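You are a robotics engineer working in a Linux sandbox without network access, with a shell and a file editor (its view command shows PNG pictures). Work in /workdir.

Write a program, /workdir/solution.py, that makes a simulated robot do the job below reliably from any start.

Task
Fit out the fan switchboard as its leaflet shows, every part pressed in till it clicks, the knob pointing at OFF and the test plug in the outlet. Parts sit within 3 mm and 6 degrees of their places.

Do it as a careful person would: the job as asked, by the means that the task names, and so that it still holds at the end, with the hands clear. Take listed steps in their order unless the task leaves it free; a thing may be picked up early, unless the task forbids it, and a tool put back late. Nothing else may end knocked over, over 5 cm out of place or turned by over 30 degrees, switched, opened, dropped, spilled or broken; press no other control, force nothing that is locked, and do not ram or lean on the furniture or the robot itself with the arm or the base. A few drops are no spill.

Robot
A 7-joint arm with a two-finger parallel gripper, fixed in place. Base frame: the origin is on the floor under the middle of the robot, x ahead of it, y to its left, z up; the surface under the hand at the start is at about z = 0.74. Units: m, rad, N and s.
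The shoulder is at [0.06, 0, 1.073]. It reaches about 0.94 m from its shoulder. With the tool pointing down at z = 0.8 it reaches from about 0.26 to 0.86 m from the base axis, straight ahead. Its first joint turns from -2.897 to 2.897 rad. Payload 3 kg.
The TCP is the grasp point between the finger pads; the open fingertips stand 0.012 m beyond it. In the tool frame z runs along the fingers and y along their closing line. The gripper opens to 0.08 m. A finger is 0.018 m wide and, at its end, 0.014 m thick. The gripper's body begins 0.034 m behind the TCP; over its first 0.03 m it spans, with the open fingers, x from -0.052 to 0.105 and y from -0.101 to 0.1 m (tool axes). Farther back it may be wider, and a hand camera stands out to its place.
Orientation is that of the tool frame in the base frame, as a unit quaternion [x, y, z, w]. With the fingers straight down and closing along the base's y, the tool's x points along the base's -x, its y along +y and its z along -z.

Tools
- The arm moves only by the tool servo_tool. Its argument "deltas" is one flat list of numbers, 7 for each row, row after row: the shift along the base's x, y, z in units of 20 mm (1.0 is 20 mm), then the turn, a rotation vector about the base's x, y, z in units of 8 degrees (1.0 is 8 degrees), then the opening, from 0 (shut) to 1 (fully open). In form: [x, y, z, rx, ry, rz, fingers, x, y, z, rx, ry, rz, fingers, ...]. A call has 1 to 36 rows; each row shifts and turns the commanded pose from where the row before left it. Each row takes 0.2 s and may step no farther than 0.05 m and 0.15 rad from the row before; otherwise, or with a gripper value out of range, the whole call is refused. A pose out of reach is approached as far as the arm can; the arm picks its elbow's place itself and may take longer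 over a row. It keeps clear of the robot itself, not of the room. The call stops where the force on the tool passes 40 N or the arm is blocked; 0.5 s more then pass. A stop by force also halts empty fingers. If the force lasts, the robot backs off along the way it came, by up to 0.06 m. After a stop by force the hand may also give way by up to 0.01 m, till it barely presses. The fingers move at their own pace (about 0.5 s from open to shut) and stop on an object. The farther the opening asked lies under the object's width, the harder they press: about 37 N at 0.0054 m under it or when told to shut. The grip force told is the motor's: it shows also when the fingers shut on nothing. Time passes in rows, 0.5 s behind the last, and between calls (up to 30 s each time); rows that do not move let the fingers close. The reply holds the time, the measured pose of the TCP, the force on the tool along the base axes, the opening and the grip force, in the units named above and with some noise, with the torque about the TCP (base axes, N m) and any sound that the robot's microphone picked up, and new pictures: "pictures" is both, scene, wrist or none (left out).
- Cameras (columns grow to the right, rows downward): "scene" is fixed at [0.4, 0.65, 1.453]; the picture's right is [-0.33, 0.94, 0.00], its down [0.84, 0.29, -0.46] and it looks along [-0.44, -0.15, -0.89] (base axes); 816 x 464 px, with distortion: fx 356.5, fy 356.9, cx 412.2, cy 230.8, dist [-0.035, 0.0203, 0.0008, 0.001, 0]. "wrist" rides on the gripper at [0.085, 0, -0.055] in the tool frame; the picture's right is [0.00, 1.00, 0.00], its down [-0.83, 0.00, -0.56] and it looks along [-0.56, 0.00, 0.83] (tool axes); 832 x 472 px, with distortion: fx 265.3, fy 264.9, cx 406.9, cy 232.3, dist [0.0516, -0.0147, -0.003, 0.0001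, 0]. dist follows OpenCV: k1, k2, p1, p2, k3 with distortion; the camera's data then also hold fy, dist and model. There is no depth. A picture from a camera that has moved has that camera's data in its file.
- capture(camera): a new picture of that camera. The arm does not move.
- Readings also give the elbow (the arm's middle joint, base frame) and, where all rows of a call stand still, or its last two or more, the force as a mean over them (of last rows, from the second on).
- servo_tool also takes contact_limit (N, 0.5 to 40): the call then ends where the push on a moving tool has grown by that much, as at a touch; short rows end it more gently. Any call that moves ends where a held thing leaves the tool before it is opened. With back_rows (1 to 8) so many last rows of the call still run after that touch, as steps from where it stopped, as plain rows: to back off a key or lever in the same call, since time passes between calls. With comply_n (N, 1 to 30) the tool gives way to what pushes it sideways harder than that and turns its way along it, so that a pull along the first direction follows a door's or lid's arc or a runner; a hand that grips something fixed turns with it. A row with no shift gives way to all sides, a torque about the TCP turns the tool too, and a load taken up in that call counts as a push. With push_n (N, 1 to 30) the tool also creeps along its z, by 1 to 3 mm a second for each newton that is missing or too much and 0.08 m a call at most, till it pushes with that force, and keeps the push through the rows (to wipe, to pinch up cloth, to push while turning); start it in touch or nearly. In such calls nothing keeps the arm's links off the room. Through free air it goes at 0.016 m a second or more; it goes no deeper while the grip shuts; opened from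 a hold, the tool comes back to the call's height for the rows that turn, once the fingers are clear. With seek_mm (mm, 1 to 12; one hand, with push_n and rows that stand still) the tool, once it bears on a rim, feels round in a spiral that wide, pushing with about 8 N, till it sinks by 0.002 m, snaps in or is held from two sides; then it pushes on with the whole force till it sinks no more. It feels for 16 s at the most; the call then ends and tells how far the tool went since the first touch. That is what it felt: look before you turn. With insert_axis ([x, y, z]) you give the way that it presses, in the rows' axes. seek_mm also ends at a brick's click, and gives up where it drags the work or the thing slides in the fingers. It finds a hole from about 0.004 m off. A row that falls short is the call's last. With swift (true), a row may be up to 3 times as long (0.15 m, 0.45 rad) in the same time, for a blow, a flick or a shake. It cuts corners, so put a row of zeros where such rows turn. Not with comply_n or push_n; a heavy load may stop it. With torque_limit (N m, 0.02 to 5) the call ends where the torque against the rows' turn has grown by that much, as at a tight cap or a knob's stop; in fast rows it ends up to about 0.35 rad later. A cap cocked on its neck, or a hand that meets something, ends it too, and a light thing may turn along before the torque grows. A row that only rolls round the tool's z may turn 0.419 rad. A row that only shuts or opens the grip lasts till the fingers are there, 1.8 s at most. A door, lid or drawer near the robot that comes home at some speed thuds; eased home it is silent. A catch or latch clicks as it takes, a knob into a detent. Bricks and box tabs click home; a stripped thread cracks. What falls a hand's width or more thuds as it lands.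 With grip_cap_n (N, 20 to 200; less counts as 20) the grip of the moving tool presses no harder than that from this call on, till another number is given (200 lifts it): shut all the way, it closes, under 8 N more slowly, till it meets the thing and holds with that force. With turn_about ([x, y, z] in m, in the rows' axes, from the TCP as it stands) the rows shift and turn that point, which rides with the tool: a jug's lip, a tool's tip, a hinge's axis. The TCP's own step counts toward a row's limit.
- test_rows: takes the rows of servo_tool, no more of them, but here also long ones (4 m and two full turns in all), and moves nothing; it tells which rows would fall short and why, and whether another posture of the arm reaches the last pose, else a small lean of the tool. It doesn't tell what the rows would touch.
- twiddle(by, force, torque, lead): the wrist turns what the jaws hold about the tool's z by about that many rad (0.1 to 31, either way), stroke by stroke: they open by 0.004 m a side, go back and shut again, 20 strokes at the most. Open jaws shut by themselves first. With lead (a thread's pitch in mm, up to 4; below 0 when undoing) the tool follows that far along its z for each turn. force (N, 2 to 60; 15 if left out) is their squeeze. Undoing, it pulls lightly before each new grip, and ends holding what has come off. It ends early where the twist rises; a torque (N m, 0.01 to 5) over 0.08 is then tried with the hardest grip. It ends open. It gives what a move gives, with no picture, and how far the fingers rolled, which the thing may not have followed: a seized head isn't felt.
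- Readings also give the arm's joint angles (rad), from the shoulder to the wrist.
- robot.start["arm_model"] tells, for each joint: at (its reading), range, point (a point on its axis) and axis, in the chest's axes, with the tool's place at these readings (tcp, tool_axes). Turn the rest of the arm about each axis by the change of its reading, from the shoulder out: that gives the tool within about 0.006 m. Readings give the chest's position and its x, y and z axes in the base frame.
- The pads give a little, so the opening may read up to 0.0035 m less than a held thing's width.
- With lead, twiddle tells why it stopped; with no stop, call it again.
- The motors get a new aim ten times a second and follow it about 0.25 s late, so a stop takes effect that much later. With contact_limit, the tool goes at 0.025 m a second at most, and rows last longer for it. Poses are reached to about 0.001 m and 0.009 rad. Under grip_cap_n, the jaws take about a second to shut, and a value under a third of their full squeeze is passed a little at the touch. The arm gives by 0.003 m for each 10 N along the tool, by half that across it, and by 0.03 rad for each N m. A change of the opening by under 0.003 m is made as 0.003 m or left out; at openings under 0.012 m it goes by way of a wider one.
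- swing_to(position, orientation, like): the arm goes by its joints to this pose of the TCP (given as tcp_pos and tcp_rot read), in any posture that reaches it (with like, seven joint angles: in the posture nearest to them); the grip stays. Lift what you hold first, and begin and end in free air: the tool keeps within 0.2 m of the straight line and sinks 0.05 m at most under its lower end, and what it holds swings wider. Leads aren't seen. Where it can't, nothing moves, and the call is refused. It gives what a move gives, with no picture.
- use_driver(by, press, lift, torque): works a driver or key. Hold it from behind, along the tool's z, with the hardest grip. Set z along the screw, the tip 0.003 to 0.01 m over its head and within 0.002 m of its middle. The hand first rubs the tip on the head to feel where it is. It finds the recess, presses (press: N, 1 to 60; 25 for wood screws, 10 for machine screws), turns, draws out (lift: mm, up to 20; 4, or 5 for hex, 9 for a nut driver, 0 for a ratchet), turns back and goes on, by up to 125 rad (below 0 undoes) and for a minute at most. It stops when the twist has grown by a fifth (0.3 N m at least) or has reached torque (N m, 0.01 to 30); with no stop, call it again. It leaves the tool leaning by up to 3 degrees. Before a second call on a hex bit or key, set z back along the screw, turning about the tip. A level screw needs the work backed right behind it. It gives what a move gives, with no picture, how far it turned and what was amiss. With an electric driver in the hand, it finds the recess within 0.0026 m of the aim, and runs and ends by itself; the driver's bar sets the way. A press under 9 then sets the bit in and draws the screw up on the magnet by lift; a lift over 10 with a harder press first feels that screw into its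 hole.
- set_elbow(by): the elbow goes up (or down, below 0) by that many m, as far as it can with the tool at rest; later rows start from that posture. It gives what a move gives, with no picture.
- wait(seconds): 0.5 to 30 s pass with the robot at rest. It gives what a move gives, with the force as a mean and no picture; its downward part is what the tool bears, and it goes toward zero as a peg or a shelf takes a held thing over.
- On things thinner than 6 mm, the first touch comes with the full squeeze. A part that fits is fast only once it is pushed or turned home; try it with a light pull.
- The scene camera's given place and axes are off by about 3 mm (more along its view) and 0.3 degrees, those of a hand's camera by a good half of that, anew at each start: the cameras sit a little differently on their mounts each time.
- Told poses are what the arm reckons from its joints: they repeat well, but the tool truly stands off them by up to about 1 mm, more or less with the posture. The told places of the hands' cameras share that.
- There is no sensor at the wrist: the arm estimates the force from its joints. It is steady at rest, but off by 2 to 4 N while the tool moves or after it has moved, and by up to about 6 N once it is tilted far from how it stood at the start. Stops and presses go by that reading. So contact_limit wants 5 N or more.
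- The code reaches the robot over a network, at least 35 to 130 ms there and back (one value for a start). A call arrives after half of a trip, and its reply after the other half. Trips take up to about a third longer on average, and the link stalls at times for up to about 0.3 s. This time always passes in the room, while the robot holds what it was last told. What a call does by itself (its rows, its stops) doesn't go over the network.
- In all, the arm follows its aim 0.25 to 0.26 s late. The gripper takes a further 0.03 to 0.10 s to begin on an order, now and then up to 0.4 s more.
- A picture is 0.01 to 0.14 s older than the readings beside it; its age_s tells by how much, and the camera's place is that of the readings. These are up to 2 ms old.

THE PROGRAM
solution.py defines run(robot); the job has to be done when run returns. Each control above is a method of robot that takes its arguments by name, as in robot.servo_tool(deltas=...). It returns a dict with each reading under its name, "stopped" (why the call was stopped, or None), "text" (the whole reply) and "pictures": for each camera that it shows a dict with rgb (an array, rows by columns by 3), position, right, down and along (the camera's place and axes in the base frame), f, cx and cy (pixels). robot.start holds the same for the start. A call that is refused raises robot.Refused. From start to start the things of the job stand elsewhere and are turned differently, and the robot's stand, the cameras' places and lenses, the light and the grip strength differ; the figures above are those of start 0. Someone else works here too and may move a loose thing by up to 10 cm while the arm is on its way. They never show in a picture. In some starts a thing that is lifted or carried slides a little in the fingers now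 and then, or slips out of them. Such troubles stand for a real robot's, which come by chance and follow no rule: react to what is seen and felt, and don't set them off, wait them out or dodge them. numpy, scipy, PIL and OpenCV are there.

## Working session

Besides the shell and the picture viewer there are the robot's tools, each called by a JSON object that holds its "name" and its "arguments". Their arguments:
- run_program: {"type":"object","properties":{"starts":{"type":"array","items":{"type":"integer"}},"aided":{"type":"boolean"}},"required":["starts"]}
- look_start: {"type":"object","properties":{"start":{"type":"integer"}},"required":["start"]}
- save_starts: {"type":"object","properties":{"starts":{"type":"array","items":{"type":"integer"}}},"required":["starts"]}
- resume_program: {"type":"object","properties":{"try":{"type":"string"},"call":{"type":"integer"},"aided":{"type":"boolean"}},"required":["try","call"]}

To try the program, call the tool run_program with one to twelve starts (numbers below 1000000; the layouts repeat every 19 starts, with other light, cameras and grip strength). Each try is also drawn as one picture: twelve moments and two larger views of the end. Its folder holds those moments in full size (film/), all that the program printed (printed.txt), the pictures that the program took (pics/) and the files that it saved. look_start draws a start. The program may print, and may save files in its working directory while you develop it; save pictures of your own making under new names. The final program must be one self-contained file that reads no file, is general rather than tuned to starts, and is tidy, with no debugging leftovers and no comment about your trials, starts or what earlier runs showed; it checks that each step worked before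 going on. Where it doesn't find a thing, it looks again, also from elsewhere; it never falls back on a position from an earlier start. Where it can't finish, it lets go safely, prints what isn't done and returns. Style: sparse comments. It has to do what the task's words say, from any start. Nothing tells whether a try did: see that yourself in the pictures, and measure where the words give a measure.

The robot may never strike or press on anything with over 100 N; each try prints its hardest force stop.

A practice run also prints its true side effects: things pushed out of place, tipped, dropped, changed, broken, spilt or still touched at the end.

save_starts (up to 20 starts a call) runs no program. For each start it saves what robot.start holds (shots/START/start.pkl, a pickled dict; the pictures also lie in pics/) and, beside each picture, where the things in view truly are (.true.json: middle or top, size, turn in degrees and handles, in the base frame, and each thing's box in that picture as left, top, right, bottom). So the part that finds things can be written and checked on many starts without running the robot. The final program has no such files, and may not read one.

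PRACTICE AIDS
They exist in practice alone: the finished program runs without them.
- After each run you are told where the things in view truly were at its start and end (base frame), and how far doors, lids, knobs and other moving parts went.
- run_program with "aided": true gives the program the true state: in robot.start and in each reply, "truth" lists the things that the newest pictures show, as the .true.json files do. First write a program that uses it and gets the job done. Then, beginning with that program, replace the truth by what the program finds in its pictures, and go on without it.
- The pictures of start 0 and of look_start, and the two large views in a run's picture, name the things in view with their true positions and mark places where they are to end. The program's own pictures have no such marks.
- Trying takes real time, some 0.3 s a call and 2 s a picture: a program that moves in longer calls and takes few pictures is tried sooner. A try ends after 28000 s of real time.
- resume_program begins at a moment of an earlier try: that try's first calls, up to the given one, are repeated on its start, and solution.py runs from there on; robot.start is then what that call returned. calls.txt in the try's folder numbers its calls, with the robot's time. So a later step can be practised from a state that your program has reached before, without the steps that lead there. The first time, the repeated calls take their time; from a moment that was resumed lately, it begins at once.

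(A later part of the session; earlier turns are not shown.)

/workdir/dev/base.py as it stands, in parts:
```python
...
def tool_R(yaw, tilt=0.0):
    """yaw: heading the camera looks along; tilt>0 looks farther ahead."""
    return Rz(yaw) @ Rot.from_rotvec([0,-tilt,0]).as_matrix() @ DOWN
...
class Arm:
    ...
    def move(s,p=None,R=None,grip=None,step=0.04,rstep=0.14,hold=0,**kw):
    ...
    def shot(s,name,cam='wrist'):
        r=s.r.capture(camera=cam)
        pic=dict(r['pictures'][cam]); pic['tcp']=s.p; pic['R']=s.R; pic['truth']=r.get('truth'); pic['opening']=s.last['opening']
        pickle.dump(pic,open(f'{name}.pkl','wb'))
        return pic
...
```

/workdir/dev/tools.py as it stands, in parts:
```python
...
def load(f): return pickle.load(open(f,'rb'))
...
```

View /workdir/v/a.png

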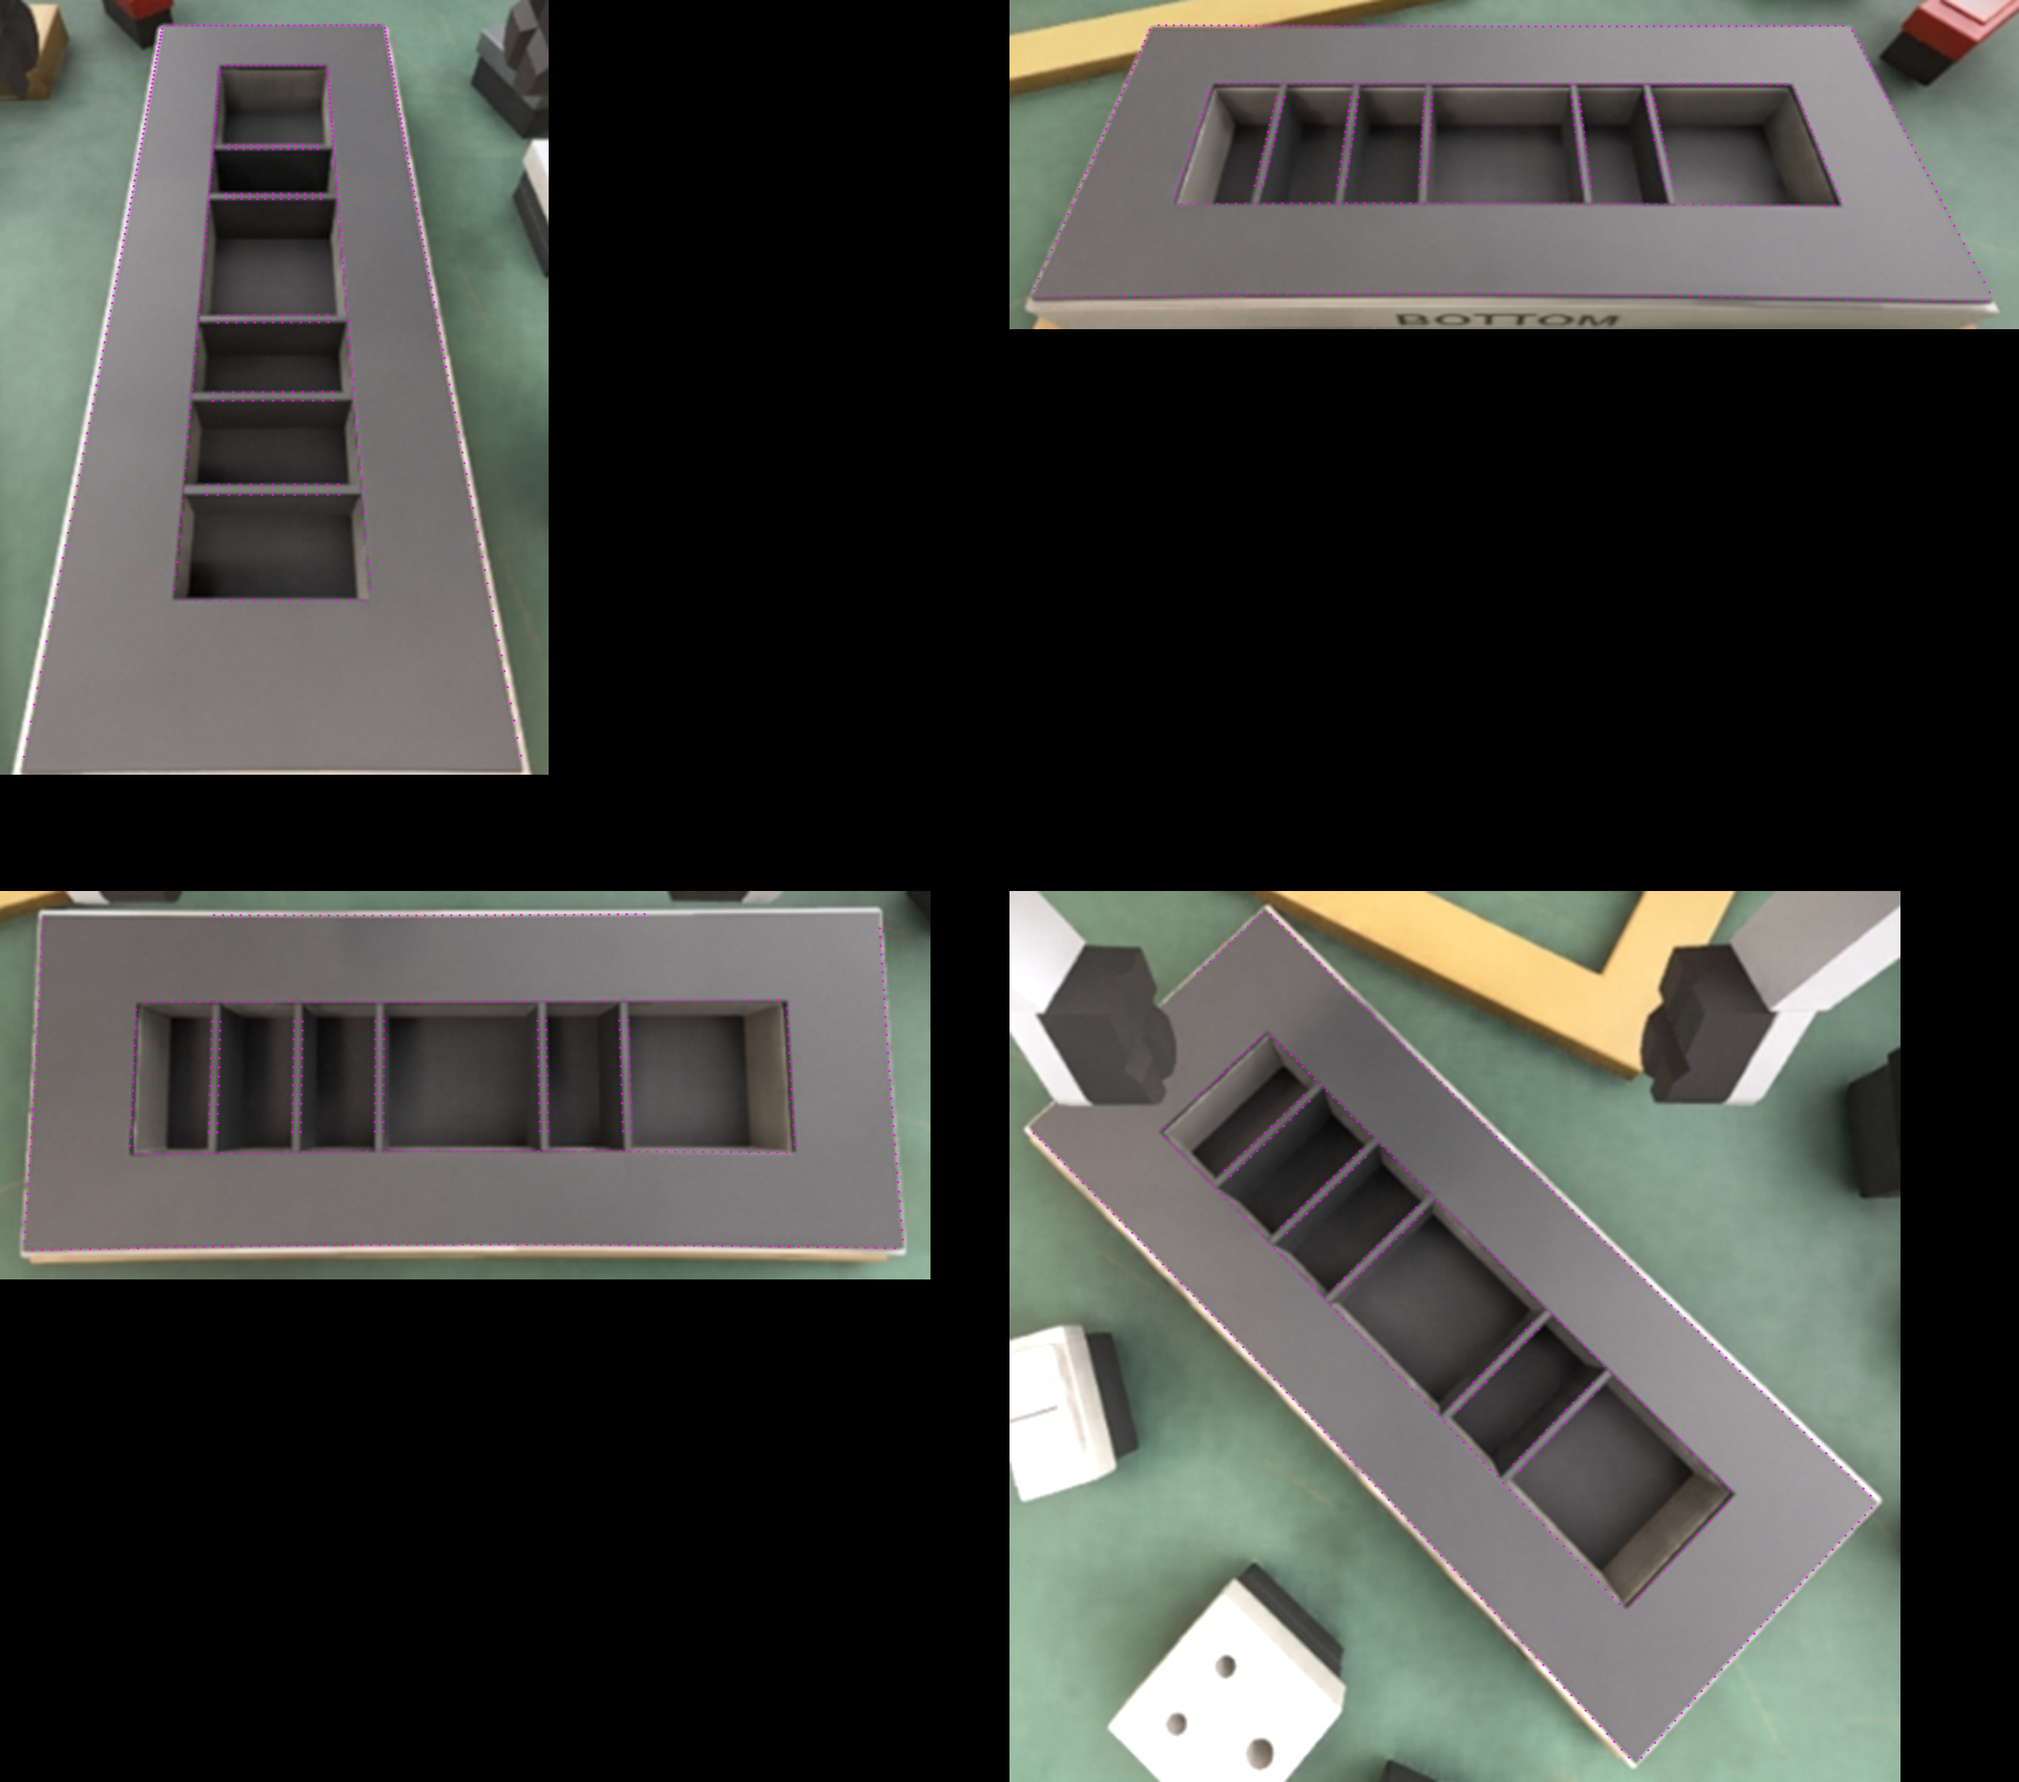

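```bash
cd /workdir; cat dev/base.py > solution.py; cat >> solution.py <<'EOF'
np.set_printoptions(precision=2,suppress=True,linewidth=150)
def brief(a,tag=''):
    l=a.last
    extra=[x for x in l['text'].split('\n') if not x.startswith(('t:','tcp_','ft_force','torque:','opening','finger_force','joint','elbow','chest'))]
    print(tag,l['t'],np.array(l['tcp_pos'])*1000,l['ft_force'],l['opening'],l['finger_force'],l['stopped'],extra)
def raw(a,rows,**kw):
    a.last=a.r.servo_tool(deltas=[float(x) for r in rows for x in (list(np.array(r[:3])/20)+list(np.array(r[3:6])/8 if len(r)>3 else [0,0,0])+[a.grip])],**kw)
def run(robot):
    a=Arm(robot)
    T={t['name']:t for t in robot.start['truth']}
    R=tool_R(np.pi)
    a.move([0.2,0.465,0.86],R); brief(a)
    for d in [[0,0,0],[0,0,0],[0.3,0,0],[0.3,0,0],[0.3,0,0],[0.3,0,0],[0.3,0,0],[-0.5,0,0],[-0.5,0,0],[-1,0,0],[0,1,0],[0,1,0],[0,0,0],[0,-2,0],[0,0,-1],[0,0,-1],[0,0,3]]:
        raw(a,[d]); brief(a,str(d))
    a.last=robot.wait(seconds=2); brief(a,'wait')
    t=T['black fuse module']; c=t['centre']; Rg=tool_R(np.radians(t['yaw']))
    a.move([c[0],c[1],0.83],Rg,grip=0.75); brief(a)
    a.move([c[0],c[1],0.772],Rg,step=0.015); brief(a); a.shot('g0')
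    a.move(grip=0); brief(a,'grip'); a.shot('g1')
    a.move([c[0],c[1],0.83],Rg); brief(a); a.shot('g2')
    b=np.array([0.2353-0.07875,0.4644]); Rb=tool_R(0)
    a.move([*b,0.83],Rb); brief(a); a.shot('g3')
    a.move([*b,0.813],Rb); brief(a); a.shot('g4')
    a.move([*b,0.79],Rb,contact_limit=6,step=0.003); brief(a,'down'); a.shot('g5')
    for k in range(6):
        raw(a,[[0,0,-1.5],[0,0,0],[0,0,0]]); brief(a,'push')
        if abs(a.last['ft_force'][2])>28: break
    a.shot('g6')
    a.move(grip=0.75); brief(a,'open')
    a.move([*b,0.83],Rb); brief(a); a.shot('g7')
    print(a.last['truth'][0],a.last.keys())
EOF
```

```text
(no output)
```

{"name": "run_program", "arguments": {"starts": [0], "aided": true}}

```text
start 0: the program ran to its end; ended at 46 s after 42 calls; force stops 0; side effects: none; picture: runs/004_start0/film.png
truly, at the start (base frame, m): black fuse module middle [0.301, 0.614, 0.758], turned 48.0 degrees; red lamp module middle [0.411, 0.535, 0.755], turned 127.0 degrees; white switch module middle [0.177, 0.364, 0.756], turned -118.0 degrees; grey regulator module middle [0.351, 0.345, 0.759], turned -158.0 degrees; white switch module middle [0.35, 0.273, 0.756], turned 125.0 degrees; white outlet module middle [0.273, 0.346, 0.754], turned -86.0 degrees; cover frame middle [0.101, 0.578, 0.745], turned 18.0 degrees; speed knob middle [0.061, 0.318, 0.749], turned 138.0 degrees; orange test plug middle [0.413, 0.664, 0.756], turned 14.0 degrees; cracked impeller middle [-0.093, 0.57, 0.756], turned 0.0 degrees; yellow scrap tray middle [-0.085, 0.395, 0.752], turned 0.0 degrees; white grille middle [-0.26, 0.385, 0.822], turned 0.0 degrees; exhaust fan leaflet middle [-0.26, 0.769, 0.873], turned 0.0 degrees; switchboard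 leaflet middle [0.207, 0.783, 0.873], turned 0.0 degrees
truly, at the end (base frame, m): black fuse module middle [0.156, 0.466, 0.789], turned 0.0 degrees; red lamp module middle [0.411, 0.535, 0.755], turned 127.0 degrees; white switch module middle [0.177, 0.364, 0.756], turned -118.0 degrees; grey regulator module middle [0.351, 0.345, 0.759], turned -158.0 degrees; white switch module middle [0.35, 0.273, 0.756], turned 125.0 degrees; white outlet module middle [0.273, 0.346, 0.754], turned -86.0 degrees; cover frame middle [0.101, 0.578, 0.745], turned 18.0 degrees; speed knob middle [0.061, 0.318, 0.749], turned 138.0 degrees; orange test plug middle [0.413, 0.664, 0.756], turned 14.0 degrees; yellow scrap tray middle [-0.085, 0.395, 0.752], turned 0.0 degrees; cracked impeller middle [-0.093, 0.57, 0.756], turned 0.0 degrees; switchboard leaflet middle [0.207, 0.783, 0.873], turned 0.0 degrees; white grille middle [-0.26, 0.385, 0.822], turned 0.0 degrees
n force: [-0.34, 0.53, 0.18]']
[0, -2, 0] 17.2 [198.6 466.7 860.9] [0.0, 0.7, 1.6] 0.0801 0.1 None []
[0, 0, -1] 18.0 [198.9 465.8 859.7] [0.1, 1.3, 1.0] 0.0801 0.1 None []
[0, 0, -1] 18.9 [199.1 465.8 858.6] [0.5, 1.2, 1.8] 0.0801 0.0 None []
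[0, 0, 3] 19.7 [199.  465.8 862.1] [-1.0, 0.3, 0.2] 0.0801 0.0 None []
wait 22.4 [198.8 465.9 862. ] [-0.9, 0.0, 0.2] 0.0801 0.1 None ['mean force: [-1.09, 0.06, 0.19]']
 26.4 [300.9 614.3 829.9] [-1.5, -0.4, -0.4] 0.0599 0.1 None []
 27.9 [300.7 613.9 771.8] [-0.7, 1.3, 0.4] 0.0599 0.0 None []
grip 29.6 [300.7 613.8 771.9] [-0.8, 1.4, 0.4] 0.0442 36.5 None ['mean force: [-0.83, 1.41, 0.36]']
 30.7 [301.5 613.5 829.5] [-1.6, 1.1, -1.0] 0.0442 36.8 None []
 33.0 [155.2 464.  830.1] [-1.0, 0.0, 0.2] 0.0442 37.2 None []
 34.0 [157.  465.2 813.4] [1.0, 0.0, -1.7] 0.0442 36.9 None []
STOP stopped in row 3: the force on the tool changed by as much as was asked; the commanded pose now lies on the row's line, as far along as the tool got
down 35.4 [156.8 464.8 810.8] [0.5, -0.2, -1.1] 0.0442 36.5 stopped in row 3: the force on the tool changed by as much as was asked; the commanded pose now lies on the row's line, as far along as the tool got ["stopped in row 3: the force on the tool changed by as much as was asked; the commanded pose now lies on the row's line, as far along as the tool got"]
push 36.7 [156.9 464.9 810.8] [-1.3, -1.8, 1.3] 0.0442 36.5 None ['mean force: [-1.4, -1.81, 1.23]']
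push 38.0 [156.8 464.9 810.7] [-2.0, -3.4, 6.2] 0.0442 36.1 None ['mean force: [-2.13, -3.78, 6.13]']
push 39.2 [156.7 465.1 810.5] [-2.5, -4.1, 8.1] 0.0442 36.7 None ['mean force: [-2.51, -4.32, 8.4]']
push 40.5 [156.6 465.2 810.4] [-3.5, -3.6, 12.9] 0.0442 36.7 None ['mean force: [-3.46, -3.63, 12.71]']
push 41.7 [156.4 465.3 810.3] [-3.8, -4.3, 15.1] 0.0442 36.8 None ['mean force: [-3.72, -4.56, 15.33]']
push 42.9 [156.2 465.  803.1] [-4.8, -1.3, 3.4] 0.0442 36.7 None ['mean force: [-4.48, -0.97, 3.34]']
open 44.6 [156.1 465.  803.1] [-0.8, -0.9, 0.8] 0.0602 0.0 None ['mean force: [-0.84, -0.83, 0.65]']
 45.4 [158.1 464.5 828.6] [-1.2, 1.0, -0.6] 0.0602 0.1 None []
{'name': 'black fuse module', 'centre': [0.156, 0.466, 0.789], 'size': [0.022, 0.045, 0.036], 'yaw': 0.0, 'tilt': 3, 'foot_top_z': [0.77, 0.808]} dict_keys(['stopped', 'text', 't', 'tcp_pos', 'tcp_rot', 'ft_force', 'torque', 'opening', 'finger_force', 'joint angles', 'elbow', "joints allow a turn about the tool's z of", 'chest position', 'chest axes', 'truth', 'pictures'])
```

```bash
cd /workdir; cat $(ls -d runs/* | tail -1)/printed.txt
```

```text
 5.2 [199.8 466.  860.4] [-1.5, 0.4, 1.0] 0.0801 0.1 None []
[0, 0, 0] 6.1 [199.6 466.  860.7] [-1.7, 0.3, 0.9] 0.0801 0.0 None ['mean force: [-1.68, 0.35, 0.85]']
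[0, 0, 0] 6.9 [199.6 466.  860.7] [-1.7, 0.3, 0.9] 0.0801 0.1 None ['mean force: [-1.66, 0.33, 0.87]']
[0.3, 0, 0] 7.7 [199.6 466.  860.7] [-1.8, 0.4, 0.8] 0.0801 0.1 None []
[0.3, 0, 0] 8.6 [199.6 466.  860.7] [-1.8, 0.5, 0.8] 0.0801 0.0 None []
[0.3, 0, 0] 9.4 [200.  466.2 860.7] [-0.2, -0.5, -0.1] 0.0801 0.0 None []
[0.3, 0, 0] 10.3 [200.  466.2 860.8] [-0.1, -0.6, -0.2] 0.0801 0.0 None []
[0.3, 0, 0] 11.1 [201.2 466.6 861. ] [-1.0, -1.0, -0.2] 0.0801 0.1 None []
[-0.5, 0, 0] 12.0 [200.1 466.3 860.7] [0.1, 0.5, 0.3] 0.0801 0.1 None []
[-0.5, 0, 0] 13.0 [200.2 466.3 860.7] [-0.2, 0.4, 0.3] 0.0801 0.1 None []
[-1, 0, 0] 13.9 [199.  465.8 860.7] [1.0, 0.8, 0.9] 0.0801 0.1 None []
[0, 1, 0] 14.7 [198.9 466.7 860.9] [0.2, -0.2, 1.2] 0.0801 0.0 None []
[0, 1, 0] 15.5 [199.3 468.4 860.9] [-0.4, 0.6, 0.2] 0.0801 0.1 None []
[0, 0, 0] 16.4 [199.3 468.3 860.9] [-0.2, 0.4, 0.1] 0.0801 0.0 None ['mean force: [-0.34, 0.53, 0.18]']
[0, -2, 0] 17.2 [198.6 466.7 860.9] [0.0, 0.7, 1.6] 0.0801 0.1 None []
[0, 0, -1] 18.0 [198.9 465.8 859.7] [0.1, 1.3, 1.0] 0.0801 0.1 None []
[0, 0, -1] 18.9 [199.1 465.8 858.6] [0.5, 1.2, 1.8] 0.0801 0.0 None []
[0, 0, 3] 19.7 [199.  465.8 862.1] [-1.0, 0.3, 0.2] 0.0801 0.0 None []
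wait 22.4 [198.8 465.9 862. ] [-0.9, 0.0, 0.2] 0.0801 0.1 None ['mean force: [-1.09, 0.06, 0.19]']
 26.4 [300.9 614.3 829.9] [-1.5, -0.4, -0.4] 0.0599 0.1 None []
 27.9 [300.7 613.9 771.8] [-0.7, 1.3, 0.4] 0.0599 0.0 None []
grip 29.6 [300.7 613.8 771.9] [-0.8, 1.4, 0.4] 0.0442 36.5 None ['mean force: [-0.83, 1.41, 0.36]']
 30.7 [301.5 613.5 829.5] [-1.6, 1.1, -1.0] 0.0442 36.8 None []
 33.0 [155.2 464.  830.1] [-1.0, 0.0, 0.2] 0.0442 37.2 None []
 34.0 [157.  465.2 813.4] [1.0, 0.0, -1.7] 0.0442 36.9 None []
STOP stopped in row 3: the force on the tool changed by as much as was asked; the commanded pose now lies on the row's line, as far along as the tool got
down 35.4 [156.8 464.8 810.8] [0.5, -0.2, -1.1] 0.0442 36.5 stopped in row 3: the force on the tool changed by as much as was asked; the commanded pose now lies on the row's line, as far along as the tool got ["stopped in row 3: the force on the tool changed by as much as was asked; the commanded pose now lies on the row's line, as far along as the tool got"]
push 36.7 [156.9 464.9 810.8] [-1.3, -1.8, 1.3] 0.0442 36.5 None ['mean force: [-1.4, -1.81, 1.23]']
push 38.0 [156.8 464.9 810.7] [-2.0, -3.4, 6.2] 0.0442 36.1 None ['mean force: [-2.13, -3.78, 6.13]']
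push 39.2 [156.7 465.1 810.5] [-2.5, -4.1, 8.1] 0.0442 36.7 None ['mean force: [-2.51, -4.32, 8.4]']
push 40.5 [156.6 465.2 810.4] [-3.5, -3.6, 12.9] 0.0442 36.7 None ['mean force: [-3.46, -3.63, 12.71]']
push 41.7 [156.4 465.3 810.3] [-3.8, -4.3, 15.1] 0.0442 36.8 None ['mean force: [-3.72, -4.56, 15.33]']
push 42.9 [156.2 465.  803.1] [-4.8, -1.3, 3.4] 0.0442 36.7 None ['mean force: [-4.48, -0.97, 3.34]']
open 44.6 [156.1 465.  803.1] [-0.8, -0.9, 0.8] 0.0602 0.0 None ['mean force: [-0.84, -0.83, 0.65]']
 45.4 [158.1 464.5 828.6] [-1.2, 1.0, -0.6] 0.0602 0.1 None []
{'name': 'black fuse module', 'centre': [0.156, 0.466, 0.789], 'size': [0.022, 0.045, 0.036], 'yaw': 0.0, 'tilt': 3, 'foot_top_z': [0.77, 0.808]} dict_keys(['stopped', 'text', 't', 'tcp_pos', 'tcp_rot', 'ft_force', 'torque', 'opening', 'finger_force', 'joint angles', 'elbow', "joints allow a turn about the tool's z of", 'chest position', 'chest axes', 'truth', 'pictures'])
```

```bash
cd /workdir; cat > dev/show.py <<'EOF'
import sys,pickle,cv2,numpy as np,glob
# show.py run cols zoom x0 x1 y0 y1 names...   (crop in rotated picture)
run=glob.glob(f'/workdir/runs/{sys.argv[1]}*')[-1]; cols=int(sys.argv[2]); z=float(sys.argv[3]); x0,x1,y0,y1=map(int,sys.argv[4:8])
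ims=[]
for n in sys.argv[8:]:
    im=pickle.load(open(f'{run}/{n}.pkl','rb'))['rgb'][::-1,::-1,::-1] if not n[0].isdigit() else cv2.imread(f'{run}/pics/{n}_wrist.png')[::-1,::-1]
    im=cv2.resize(im[y0:y1,x0:x1],None,fx=z,fy=z,interpolation=cv2.INTER_CUBIC); cv2.putText(im,n,(4,16),0,.6,(255,255,0),2); ims.append(im)
while len(ims)%cols: ims.append(ims[0]*0)
cv2.imwrite('/workdir/v/a.png',np.vstack([np.hstack(ims[i:i+cols]) for i in range(0,len(ims),cols)]))
EOF
python3 dev/show.py 004 3 1.8 275 575 50 290 g0 g1 g2 g4 g6 g7
```

```text
(no output)
```

View /workdir/v/a.png

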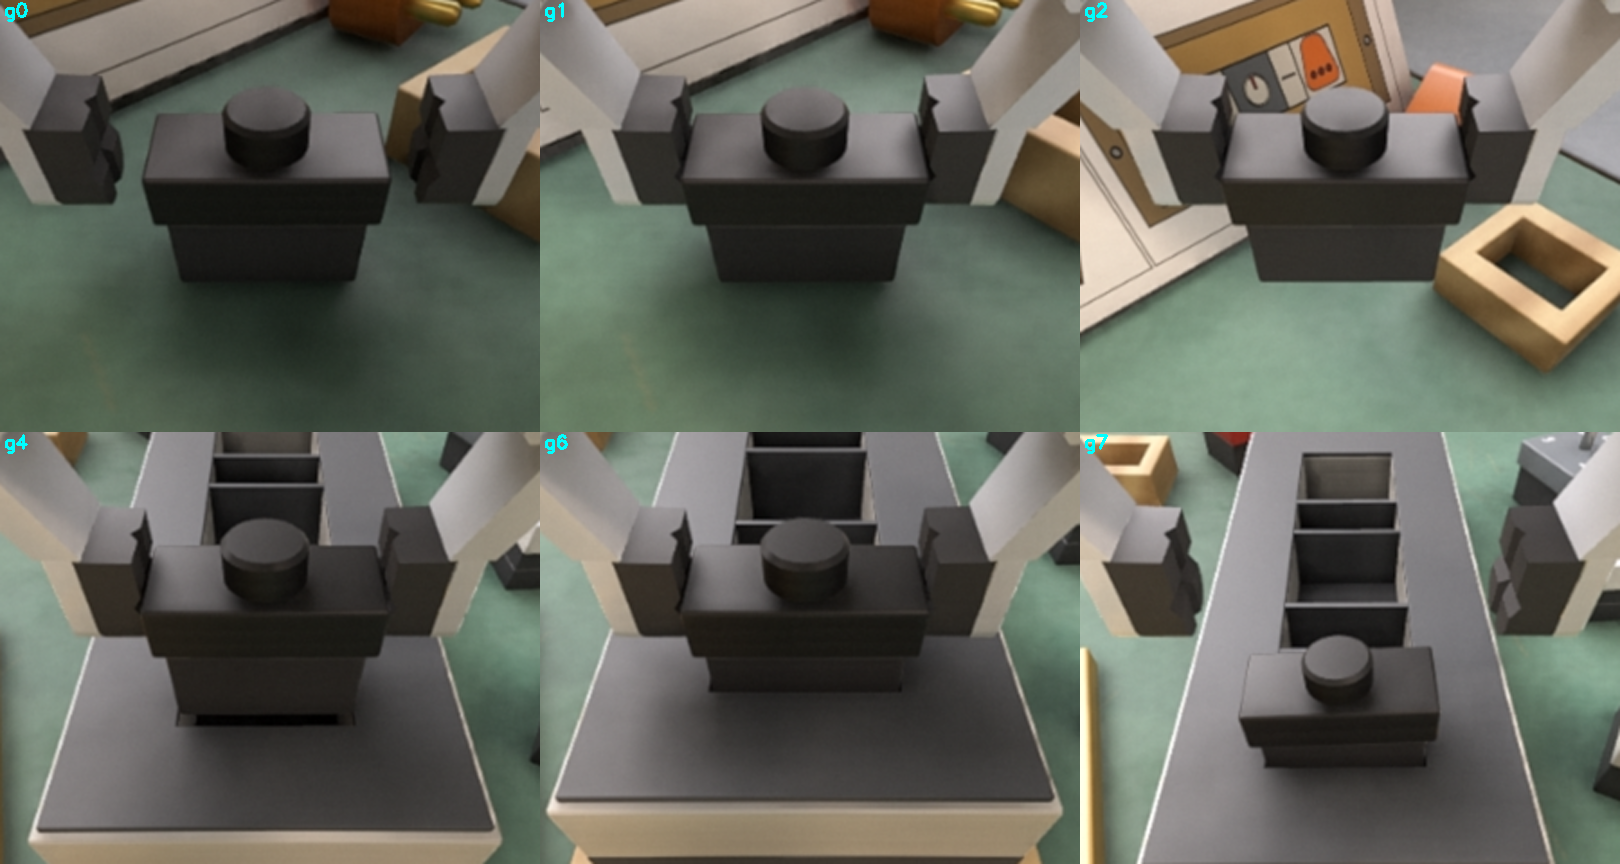

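```bash
cd /workdir; cat > dev/base2.py <<'EOF'
import numpy as np, cv2, pickle
from scipy.spatial.transform import Rotation as Rot
np.set_printoptions(precision=2,suppress=True,linewidth=150)
def Rz(a): return Rot.from_rotvec([0,0,a]).as_matrix()
DOWN = np.diag([-1.,1.,-1.])
def tool_R(yaw, tilt=0.0):
    return Rz(yaw) @ Rot.from_rotvec([0,-tilt,0]).as_matrix() @ DOWN
CAM = np.array([0.085,0,-0.055])
class Arm:
    def __init__(s, robot):
        s.r=robot; s.last=robot.start; s.grip=1.0; s.cp=s.p; s.cR=s.R
    @property
    def p(s): return np.array(s.last['tcp_pos'],float)
    @property
    def R(s): return Rot.from_quat(s.last['tcp_rot']).as_matrix()
    def move(s,p=None,R=None,grip=None,step=0.04,rstep=0.14,hold=0,**kw):
        p=s.cp if p is None else np.array(p,float); R=s.cR if R is None else R
        if grip is not None: s.grip=grip
        d=p-s.cp; w=Rot.from_matrix(R@s.cR.T).as_rotvec()
        n=int(max(1,np.ceil(np.linalg.norm(d)/step),np.ceil(np.linalg.norm(w)/rstep)))
        rows=[list(d/n/0.02)+list(w/n/np.radians(8))+[s.grip]]*n+[[0]*6+[s.grip]]*hold
        s.cp=p; s.cR=R
        for i in range(0,len(rows),36):
            s.last=s.r.servo_tool(deltas=[float(x) for r in rows[i:i+36] for x in r],**kw)
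            if s.last['stopped']:
                if np.linalg.norm(d)>0: u=d/np.linalg.norm(d); s.cp=p+u*((s.p-p)@u)
                break
        if 'push_n' in kw: s.cp=s.p
        return s.last
    def shot(s,name,cam='wrist'):
        r=s.r.capture(camera=cam)
        pic=dict(r['pictures'][cam]); pic['tcp']=s.p; pic['R']=s.R; pic['truth']=r.get('truth'); pic['opening']=s.last['opening']
        pickle.dump(pic,open(f'{name}.pkl','wb'))
        return pic
    def brief(a,tag=''):
        l=a.last
        extra=[x for x in l['text'].split('\n') if not x.startswith(('t:','tcp_','ft_force','torque:','opening','finger_force','joint','elbow','chest','mean force'))]
        print(tag,l['t'],np.array(l['tcp_pos'])*1000,'err',(a.p-a.cp)*1000,np.degrees(Rot.from_matrix(a.R@a.cR.T).as_rotvec()),'F',l['ft_force'],l['opening'],extra)
def tr(pic,word):
    for t in pic['truth']:
        if word in t['name']: print('   ',t['name'],t['centre'],t['yaw'],t['tilt'],t['foot_top_z'])
def wrap(a): return (a+np.pi)%(2*np.pi)-np.pi
EOF
cat dev/base2.py > solution.py; cat >> solution.py <<'EOF'
def run(robot):
    a=Arm(robot)
    T=robot.start['truth']
    a.move([0.2,0.465,0.9],tool_R(np.pi/2))
    plan=[(0,-3.5,0,dict(push_n=20,seek_mm=3)),(1,-2.5,1.2,dict(push_n=20,seek_mm=3)),(2,-1.5,-1.5,dict(push_n=10,seek_mm=3)),(4,1.5,0,dict(push_n=10,comply_n=2)),(3,0,0,dict(push_n=25,seek_mm=2)),(5,3,1,dict(push_n=15,seek_mm=3))]
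    for i,slot,off,kw in plan:
        t=T[i]; c=t['centre']; y=np.radians(t['yaw']); flip=0
        if abs(wrap(y-np.pi/2))>np.pi/2: flip=np.pi
        y=np.pi/2+wrap(y+flip-np.pi/2)
        a.move([c[0],c[1],0.84],tool_R(y),grip=0.72)
        a.move([c[0],c[1],0.772],step=0.015)
        a.move(grip=0); a.brief(t['name']); a.shot(f'm{i}_grip')
        a.move([c[0],c[1],0.835])
        b=np.array([0.2353+slot*0.0225+off*1e-3,0.4644])
        a.move((a.cp+[*b,0.835])/2,tool_R((y+flip)/2))
        a.move([*b,0.835],tool_R(flip))
        a.move([*b,0.8125],step=0.01); a.brief('above'); a.shot(f'm{i}_above')
        a.move(hold=2 if 'seek_mm' in kw else 15,**kw); a.brief('seek'); tr(a.shot(f'm{i}_seek'),t['name'])
        a.move(hold=1); a.brief('rest')
        for k in range(12):
            if a.last['ft_force'][2]>26: break
            a.move(a.cp-[0,0,0.002],hold=1); a.brief('push')
        a.move(a.cp+[0,0,0.005],hold=1); a.brief('relax')
        a.move(grip=0.72)
        a.move([*b,0.84]); tr(a.shot(f'm{i}_done'),t['name'])
        a.move(R=tool_R(np.pi/2))
EOF
```

```text
(no output)
```

{"name": "run_program", "arguments": {"starts": [0], "aided": true}}

```text
start 0: the program ran to its end; ended at 176 s after 136 calls; force stops 44, the hardest at 68 N; side effects: none; picture: runs/005_start0/film.png
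truly, at the start (base frame, m): black fuse module middle [0.301, 0.614, 0.758], turned 48.0 degrees; red lamp module middle [0.411, 0.535, 0.755], turned 127.0 degrees; white switch module middle [0.177, 0.364, 0.756], turned -118.0 degrees; grey regulator module middle [0.351, 0.345, 0.759], turned -158.0 degrees; white switch module middle [0.35, 0.273, 0.756], turned 125.0 degrees; white outlet module middle [0.273, 0.346, 0.754], turned -86.0 degrees; cover frame middle [0.101, 0.578, 0.745], turned 18.0 degrees; speed knob middle [0.061, 0.318, 0.749], turned 138.0 degrees; orange test plug middle [0.413, 0.664, 0.756], turned 14.0 degrees; cracked impeller middle [-0.093, 0.57, 0.756], turned 0.0 degrees; yellow scrap tray middle [-0.085, 0.395, 0.752], turned 0.0 degrees; white grille middle [-0.26, 0.385, 0.822], turned 0.0 degrees; exhaust fan leaflet middle [-0.26, 0.769, 0.873], turned 0.0 degrees; switchboard leaflet middle [0.207, 0.783, 0.873], turned 0.0 degrees
truly, at the end (base frame, m): black fuse module middle [0.261, 0.619, 0.762], turned 62.0 degrees; red lamp module middle [0.411, 0.535, 0.755], turned 127.0 degrees; white switch module middle [0.177, 0.364, 0.756], turned -118.0 degrees; grey regulator module middle [0.351, 0.345, 0.759], turned -158.0 degrees; white switch module middle [0.35, 0.273, 0.756], turned 125.0 degrees; white outlet module middle [0.273, 0.346, 0.754], turned -86.0 degrees; cover frame middle [0.101, 0.578, 0.745], turned 18.0 degrees; orange test plug middle [0.413, 0.664, 0.756], turned 14.0 degrees; yellow scrap tray middle [-0.085, 0.395, 0.752], turned 0.0 degrees; cracked impeller middle [-0.093, 0.57, 0.756], turned 0.0 degrees; switchboard leaflet middle [0.207, 0.783, 0.873], turned 0.0 degrees; white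 grille middle [-0.26, 0.385, 0.822], turned 0.0 degrees
 -1.41   -0.88 -176.67] F [-2.6, -6.7, 20.1] 0.0 ['stops so far: 35, the hardest at 68 N']
push 147.5 [156.1 461.5 770.5] err [-0.1  0.1  9.6] [  -1.41   -0.88 -176.67] F [-2.9, -8.3, 25.7] 0.0 ['stops so far: 35, the hardest at 68 N']
push 148.6 [156.1 461.5 770.5] err [-0.1  0.1 11.6] [  -1.41   -0.88 -176.67] F [-3.3, -10.0, 30.8] 0.0 ['stops so far: 35, the hardest at 68 N']
relax 149.6 [156.1 461.5 770.5] err [-0.1  0.1  6.6] [  -1.41   -0.88 -176.67] F [-2.5, -6.0, 18.1] 0.0 ['stops so far: 35, the hardest at 68 N']
    grey regulator module [0.351, 0.345, 0.759] -158.0 0 [0.74, 0.779]
white outlet module 156.3 [156.2 464.  775.3] err [-1.36 -2.45  7.32] [ -0.02   0.55 -94.34] F [0.8, -0.6, 0.0] 0.0 ['stops so far: 40, the hardest at 68 N']
above 160.8 [156.3 459.1 776.7] err [-2.2  -2.26  7.52] [  -0.52    0.69 -173.12] F [-6.6, 1.8, -2.8] 0.0 ['stops so far: 44, the hardest at 68 N', 'stopped in row 3: the force on the tool passed its limit at 55 N (the readings are from after the stop); the commanded pose is now the measured one']
seek 164.3 [156.2 461.  770.9] err [0. 0. 0.] [  -2.12   -1.94 -176.54] F [-0.8, 1.0, 1.6] 0.0 ['the tool went since the first touch: [-0.0002, 0.0019, -0.006]', 'stops so far: 44, the hardest at 68 N', 'stopped in row 3: it sank and bears again, or is held from two sides; the commanded pose is now the measured one']
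    white outlet module [0.273, 0.346, 0.754] -86.0 0 [0.74, 0.769]
rest 165.5 [156.2 461.  770.9] err [0. 0. 0.] [  -2.3    -2.12 -176.65] F [-0.5, 0.7, 2.2] 0.0 ['stops so far: 44, the hardest at 68 N']
push 166.5 [156.2 461.  770.8] err [0.  0.  1.9] [  -2.12   -1.95 -176.65] F [-1.1, -1.1, 6.6] 0.0 ['stops so far: 44, the hardest at 68 N']
push 167.6 [156.2 461.1 770.8] err [0.  0.1 3.9] [  -2.12   -1.95 -176.65] F [-1.5, -2.7, 11.6] 0.0 ['stops so far: 44, the hardest at 68 N']
push 168.6 [156.2 461.1 770.7] err [0.  0.1 5.8] [  -2.12   -1.95 -176.65] F [-2.0, -4.7, 17.1] 0.0 ['stops so far: 44, the hardest at 68 N']
push 169.6 [156.2 461.1 770.7] err [0.  0.1 7.8] [  -2.12   -1.95 -176.65] F [-2.3, -6.4, 22.1] 0.0 ['stops so far: 44, the hardest at 68 N']
push 170.6 [156.2 461.1 770.7] err [0.  0.1 9.8] [  -2.12   -1.95 -176.65] F [-2.8, -8.2, 27.4] 0.0 ['stops so far: 44, the hardest at 68 N']
relax 171.9 [156.2 461.1 770.7] err [0.  0.1 4.8] [  -1.95   -1.95 -176.77] F [-2.1, -4.0, 14.6] 0.0 ['stops so far: 44, the hardest at 68 N']
    white outlet module [0.273, 0.346, 0.754] -86.0 0 [0.74, 0.769]
```

```bash
cd /workdir; head -c 9000 $(ls -d runs/* | tail -1)/printed.txt
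```

```text
black fuse module 7.9 [300.6 614.  770.9] err [-0.4  0.  -1.1] [0.   0.   0.01] F [-1.0, 0.9, -0.2] 0.0 []
above 13.0 [155.7 464.8 811.4] err [-0.85  0.4  -1.1 ] [ 0.    0.11 -0.23] F [0.3, 1.4, 1.1] 0.0 []
seek 32.9 [157.1 461.5 770.3] err [0. 0. 0.] [ 0.    0.   -0.46] F [1.8, -3.7, 10.1] 0.0 ['the tool went since the first touch: [0.0014, -0.0033, 0.0]']
    black fuse module [0.261, 0.619, 0.762] 62.0 82 [0.738, 0.787]
rest 34.1 [157.1 461.5 770.3] err [0. 0. 0.] [ 0.    0.   -0.46] F [2.0, -3.9, 10.2] 0.0 []
push 35.2 [157.1 461.5 770.3] err [0. 0. 2.] [ 0.11  0.   -0.46] F [1.8, -2.5, 12.4] 0.0 []
push 36.2 [157.1 461.5 770.3] err [0. 0. 4.] [ 0.11  0.   -0.46] F [1.6, -4.2, 17.6] 0.0 []
push 37.2 [157.1 461.5 770.3] err [0. 0. 6.] [ 0.11  0.   -0.46] F [1.1, -5.9, 22.8] 0.0 []
push 38.3 [157.1 461.5 770.3] err [0. 0. 8.] [ 0.11  0.   -0.46] F [0.6, -7.7, 27.7] 0.0 []
relax 39.3 [157.1 461.5 770.3] err [0. 0. 3.] [ 0.11  0.   -0.46] F [1.4, -4.1, 17.6] 0.0 []
    black fuse module [0.261, 0.619, 0.762] 62.0 82 [0.738, 0.787]
red lamp module 52.2 [157.3 464.9 775.1] err [-0.49  2.87 -0.18] [   0.25   -0.13 -124.48] F [-3.3, -1.4, -0.8] 0.0 ['stops so far: 4, the hardest at 45 N']
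above 57.8 [156.4 465.  777.3] err [-1.74  2.93  0.88] [-0.69  0.   -6.88] F [-0.2, 4.1, -2.9] 0.0 ['stops so far: 8, the hardest at 56 N', 'stopped in row 4: the force on the tool passed its limit at 56 N (the readings are from after the stop); the commanded pose is now the measured one']
seek 60.6 [156.4 463.2 770.3] err [0. 0. 0.] [ 0.23  0.   -3.44] F [-1.6, 1.4, -1.0] 0.0 ['the tool went since the first touch: [0.0001, -0.002, -0.0068]', 'stops so far: 8, the hardest at 56 N', 'stopped in row 3: it sank and bears again, or is held from two sides; the commanded pose is now the measured one']
    red lamp module [0.411, 0.535, 0.755] 127.0 0 [0.74, 0.771]
rest 61.8 [156.2 463.4 770. ] err [-0.2  0.2 -0.3] [ 0.23  0.   -3.44] F [-1.3, 1.7, -0.7] 0.0 ['stops so far: 8, the hardest at 56 N']
push 62.9 [156.1 463.4 770. ] err [-0.3  0.2  1.7] [ 0.11  0.   -3.44] F [-1.7, 0.1, 4.3] 0.0 ['stops so far: 8, the hardest at 56 N']
push 63.9 [156.1 463.4 770. ] err [-0.3  0.2  3.7] [ 0.11  0.   -3.44] F [-2.1, -1.5, 9.1] 0.0 ['stops so far: 8, the hardest at 56 N']
push 65.0 [156.1 463.4 770. ] err [-0.3  0.2  5.7] [ 0.11  0.   -3.44] F [-2.6, -3.4, 14.3] 0.0 ['stops so far: 8, the hardest at 56 N']
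push 66.0 [156.2 463.4 770. ] err [-0.2  0.2  7.7] [ 0.11  0.   -3.44] F [-2.9, -5.0, 19.6] 0.0 ['stops so far: 8, the hardest at 56 N']
push 67.0 [156.2 463.4 770. ] err [-0.2  0.2  9.7] [ 0.23  0.   -3.32] F [-3.0, -6.8, 24.5] 0.0 ['stops so far: 8, the hardest at 56 N']
push 68.1 [156.2 463.4 770. ] err [-0.2  0.2 11.7] [ 0.23  0.   -3.32] F [-3.6, -8.5, 29.9] 0.0 ['stops so far: 8, the hardest at 56 N']
relax 69.2 [156.2 463.4 770. ] err [-0.2  0.2  6.7] [ 0.11  0.   -3.32] F [-2.4, -4.4, 17.4] 0.0 ['stops so far: 8, the hardest at 56 N']
    red lamp module [0.411, 0.535, 0.755] 127.0 0 [0.74, 0.771]
white switch module 80.1 [156.7 463.6 776. ] err [-2.66 -1.83  2.69] [  0.45   0.41 -60.97] F [-0.2, 1.0, -0.7] 0.0 ['stops so far: 13, the hardest at 56 N']
above 85.0 [156.3 458.6 779.5] err [-2.96  1.13  3.13] [  -0.17    1.21 -173.11] F [-3.1, 1.3, -2.8] 0.0 ['stops so far: 17, the hardest at 56 N', 'stopped in row 3: the force on the tool passed its limit at 48 N (the readings are from after the stop); the commanded pose is now the measured one']
seek 87.1 [155.9 458.3 774.6] err [0. 0. 0.] [  -0.88    1.06 -176.33] F [-0.2, 1.2, 0.4] 0.0 ['the tool went since the first touch: [-0.0004, -0.0004, -0.0048]', 'stops so far: 18, the hardest at 56 N', 'stopped in row 3: the force on the tool passed its limit at 40 N (the readings are from after the stop); the commanded pose is now the measured one']
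    white switch module [0.177, 0.364, 0.756] -118.0 0 [0.74, 0.772]
    white switch module [0.35, 0.273, 0.756] 125.0 0 [0.74, 0.772]
rest 88.3 [155.9 458.3 774.8] err [0.  0.  0.2] [  -0.71    1.24 -176.33] F [-0.1, 0.5, 0.8] 0.0 ['stops so far: 18, the hardest at 56 N']
push 89.3 [156.  458.6 774.5] err [0.1 0.3 1.9] [  -0.88    1.24 -176.32] F [-0.4, -0.4, 5.3] 0.0 ['stops so far: 18, the hardest at 56 N']
push 90.4 [156.2 459.6 774.3] err [0.3 1.3 3.7] [  -0.88    1.06 -176.33] F [-1.7, -0.9, 11.1] 0.0 ['stops so far: 18, the hardest at 56 N']
push 91.4 [156.2 459.6 774.3] err [0.3 1.3 5.7] [  -0.88    1.06 -176.33] F [-1.9, -1.7, 13.8] 0.0 ['stops so far: 18, the hardest at 56 N']
push 92.4 [156.2 459.7 774.2] err [0.3 1.4 7.6] [  -0.88    1.06 -176.33] F [-2.2, -2.7, 18.8] 0.0 ['stops so far: 18, the hardest at 56 N']
push 93.5 [156.3 461.7 770.8] err [0.4 3.4 6.2] [  -0.71    1.41 -176.44] F [-1.3, 3.4, 13.6] 0.0 ['stops so far: 18, the hardest at 56 N']
push 94.5 [156.3 461.9 770.4] err [0.4 3.6 7.8] [  -0.71    1.41 -176.56] F [-2.4, 1.7, 17.1] 0.0 ['stops so far: 18, the hardest at 56 N']
push 95.5 [156.3 461.9 770.3] err [0.4 3.6 9.7] [  -0.71    1.41 -176.56] F [-3.1, -0.9, 23.1] 0.0 ['stops so far: 18, the hardest at 56 N']
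push 96.5 [156.3 461.9 770.3] err [ 0.4  3.6 11.7] [  -0.53    1.24 -176.56] F [-3.5, -2.3, 28.0] 0.0 ['stops so far: 18, the hardest at 56 N']
relax 97.6 [156.3 461.9 770.3] err [0.4 3.6 6.7] [  -0.53    1.24 -176.56] F [-2.7, 1.5, 15.5] 0.0 ['stops so far: 18, the hardest at 56 N']
    white switch module [0.177, 0.364, 0.756] -118.0 0 [0.74, 0.772]
    white switch module [0.35, 0.273, 0.756] 125.0 0 [0.74, 0.772]
white switch module 105.1 [156.5 464.  775.4] err [ 0.7  -0.37  4.36] [   0.01    0.32 -126.15] F [-0.8, -1.1, 0.0] 0.0 ['stops so far: 23, the hardest at 56 N']
above 110.2 [156.3 459.9 777. ] err [-1.96 -0.37  5.35] [-0.34  0.34 -7.  ] F [-3.5, 0.4, -2.0] 0.0 ['stops so far: 27, the hardest at 68 N', 'stopped in row 3: the force on the tool passed its limit at 46 N (the readings are from after the stop); the commanded pose is now the measured one']
seek 114.2 [156.4 459.7 774.8] err [0. 0. 0.] [-0.34  0.   -6.54] F [-1.0, 0.3, 9.8] 0.0 ['stops so far: 27, the hardest at 68 N']
    white switch module [0.177, 0.364, 0.756] -118.0 0 [0.74, 0.772]
    white switch module [0.35, 0.273, 0.756] 125.0 0 [0.74, 0.772]
rest 115.4 [156.4 459.7 774.8] err [0. 0. 0.] [-0.34  0.   -6.54] F [-1.1, 0.4, 10.0] 0.0 ['stops so far: 27, the hardest at 68 N']
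push 116.5 [156.4 459.8 774.7] err [0.  0.1 1.9] [-0.11 -0.11 -6.54] F [-1.3, -1.5, 15.1] 0.0 ['stops so far: 27, the hardest at 68 N']
push 117.5 [156.4 459.8 774.7] err [0.  0.1 3.9] [ 0.   -0.11 -6.54] F [-1.9, -3.4, 20.2] 0.0 ['stops so far: 27, the hardest at 68 N']
push 118.5 [156.4 459.8 774.7] err [0.  0.1 5.9] [ 0.   -0.11 -6.54] F [-2.2, -5.4, 25.4] 0.0 ['stops so far: 27, the hardest at 68 N']
push 119.6 [156.4 459.8 774.7] err [0.  0.1 7.9] [ 0.11 -0.11 -6.42] F [-2.4, -7.2, 30.7] 0.0 ['stops so far: 27, the hardest at 68 N']
relax 120.6 [156.4 459.8 774.7] err [0.  0.1 2.9] [ 0.11 -0.11 -6.42] F [-1.5, -2.4, 17.6] 0.0 ['stops so far: 27, the hardest at 68 N']
    white switch module [0.177, 0.364, 0.756] -118.0 0 [0.74, 0.772]
    white switch module [0.35, 0.273, 0.756] 125.0 0 [0.74, 0.772]
grey regulator module 133.3 [157.3 464.3 775.1] err [2.6  2.6  3.23] [  0.25   0.52 -23.95] F [0.9, 1.8, -1.8] 0.0 ['stops so far: 31, the hardest at 68 N']
above 138.1 [156.4 459.3 776.6] err [-1.57 -0.87  3.19] [  -0.69    0.35 -173.23] F [-3.2, -0.1, -1.4] 0.0 ['stops so far: 35, the hardest at 68 N', 'stopped in row 3: the force on the tool passed its limit at 63 N (the readings are from after the stop); the commanded pose is now the measured one']
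seek 141.2 [156.2 461.4 770.9] err [0. 0. 0.] [  -1.59   -0.88 -176.67] F [-0.8, 0.4, -0.1] 0.0 ['the tool went since the first touch: [-0.0002, 0.0019, -0.0058]', 'stops so far: 35, the hardest at 68 N', 'stopped in row 3: it sank and bears again, or is held from two sides; the commanded pose is now the measured one']
    grey regulator module [0.351, 0.345, 0.759] -158.0 0 [0.74, 0.779]
rest 142.4 [156.2 461.4 770.7] err [ 0.   0.  -0.2] [  -1.41   -0.88 -176.56] F [-0.7, 0.7, 0.0] 0.0 ['stops so far: 35, the hardest at 68 N']
push 143.4 [156.2 461.4 770.6] err [0.  0.  1.7] [  -1.41   -0.88 -176.56] F [-1.0, -1.0, 4.8] 0.0 ['stops so far: 35, the hardest at 68 N']
push 144.4 [156.2 461.4 770.6] err [0.  0.  3.7] [  -1.41   -0.88 -176.56] F [-1.7, -2.9, 10.0] 0.0 ['stops so far: 35, the hardest at 68 N']
push 145.5 [156.2 461.5 770.5] err [0.  0.1 5.6] [  -1.41   -0.88 -176.56] F [-2.1, -4.7, 15.2] 0.0 ['stops so far: 35, the hardest at 68 N']
push 146.5 [156.1 461.5 770.5] err [-0.1  0.1  7.6] [  -1.41   -0.88 -176.67] F [-2.6, -6.7, 20.1] 0.0 ['stops so far: 35, the hardest at 68 N']
push 147.5 [156.1 461.5 770.5] err [-0.1  0.1  9.6] [  -1.41   -0.88 -176.67] F [-2.9, -8.3, 25.7] 0.0 ['stops so far: 35, the hardest at 68 N']
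push 148.6 [156.1 461.5 770.5] err [-0.1  0.1 11.6] [  -1.41   -0.88 -176.67] F [-3.3, -10.0, 30.8] 0.0
```

```bash
cd /workdir; python3 -c "
import pickle,cv2,numpy as np
p=pickle.load(open('runs/005_start0/m0_grip.pkl','rb')); print([t for t in p['truth'] if 'fuse' in t['name']])
a=p['rgb'][::-1,::-1,::-1]
import glob; print(sorted(glob.glob('runs/005_start0/film/*')))
b=cv2.imread(sorted(glob.glob('runs/005_start0/film/*'))[1]); print(b.shape)
cv2.imwrite('v/a.png',np.hstack([a,cv2.resize(b,(int(b.shape[1]*472/b.shape[0]),472))]))
"; head -12 runs/005_start0/calls.txt
```

```text
[{'name': 'black fuse module', 'centre': [0.261, 0.619, 0.762], 'size': [0.022, 0.045, 0.036], 'yaw': 62.0, 'tilt': 82, 'foot_top_z': [0.738, 0.787]}]
['runs/005_start0/film/00_0s.png', 'runs/005_start0/film/01_12s.png', 'runs/005_start0/film/02_46s.png', 'runs/005_start0/film/03_58s.png', 'runs/005_start0/film/04_68s.png', 'runs/005_start0/film/05_79s.png', 'runs/005_start0/film/06_94s.png', 'runs/005_start0/film/07_105s.png', 'runs/005_start0/film/08_121s.png', 'runs/005_start0/film/09_134s.png', 'runs/005_start0/film/10_160s.png', 'runs/005_start0/film/11_176s.png']
(400, 640, 3)
1 3.0 s servo_tool
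2 4.9 s servo_tool
3 6.5 s servo_tool
4 7.9 s servo_tool
5 8.0 s capture
6 9.1 s servo_tool
7 10.5 s servo_tool
8 11.7 s servo_tool
9 13.0 s servo_tool
10 13.1 s capture
11 32.9 s servo_tool
12 33.1 s capture
```

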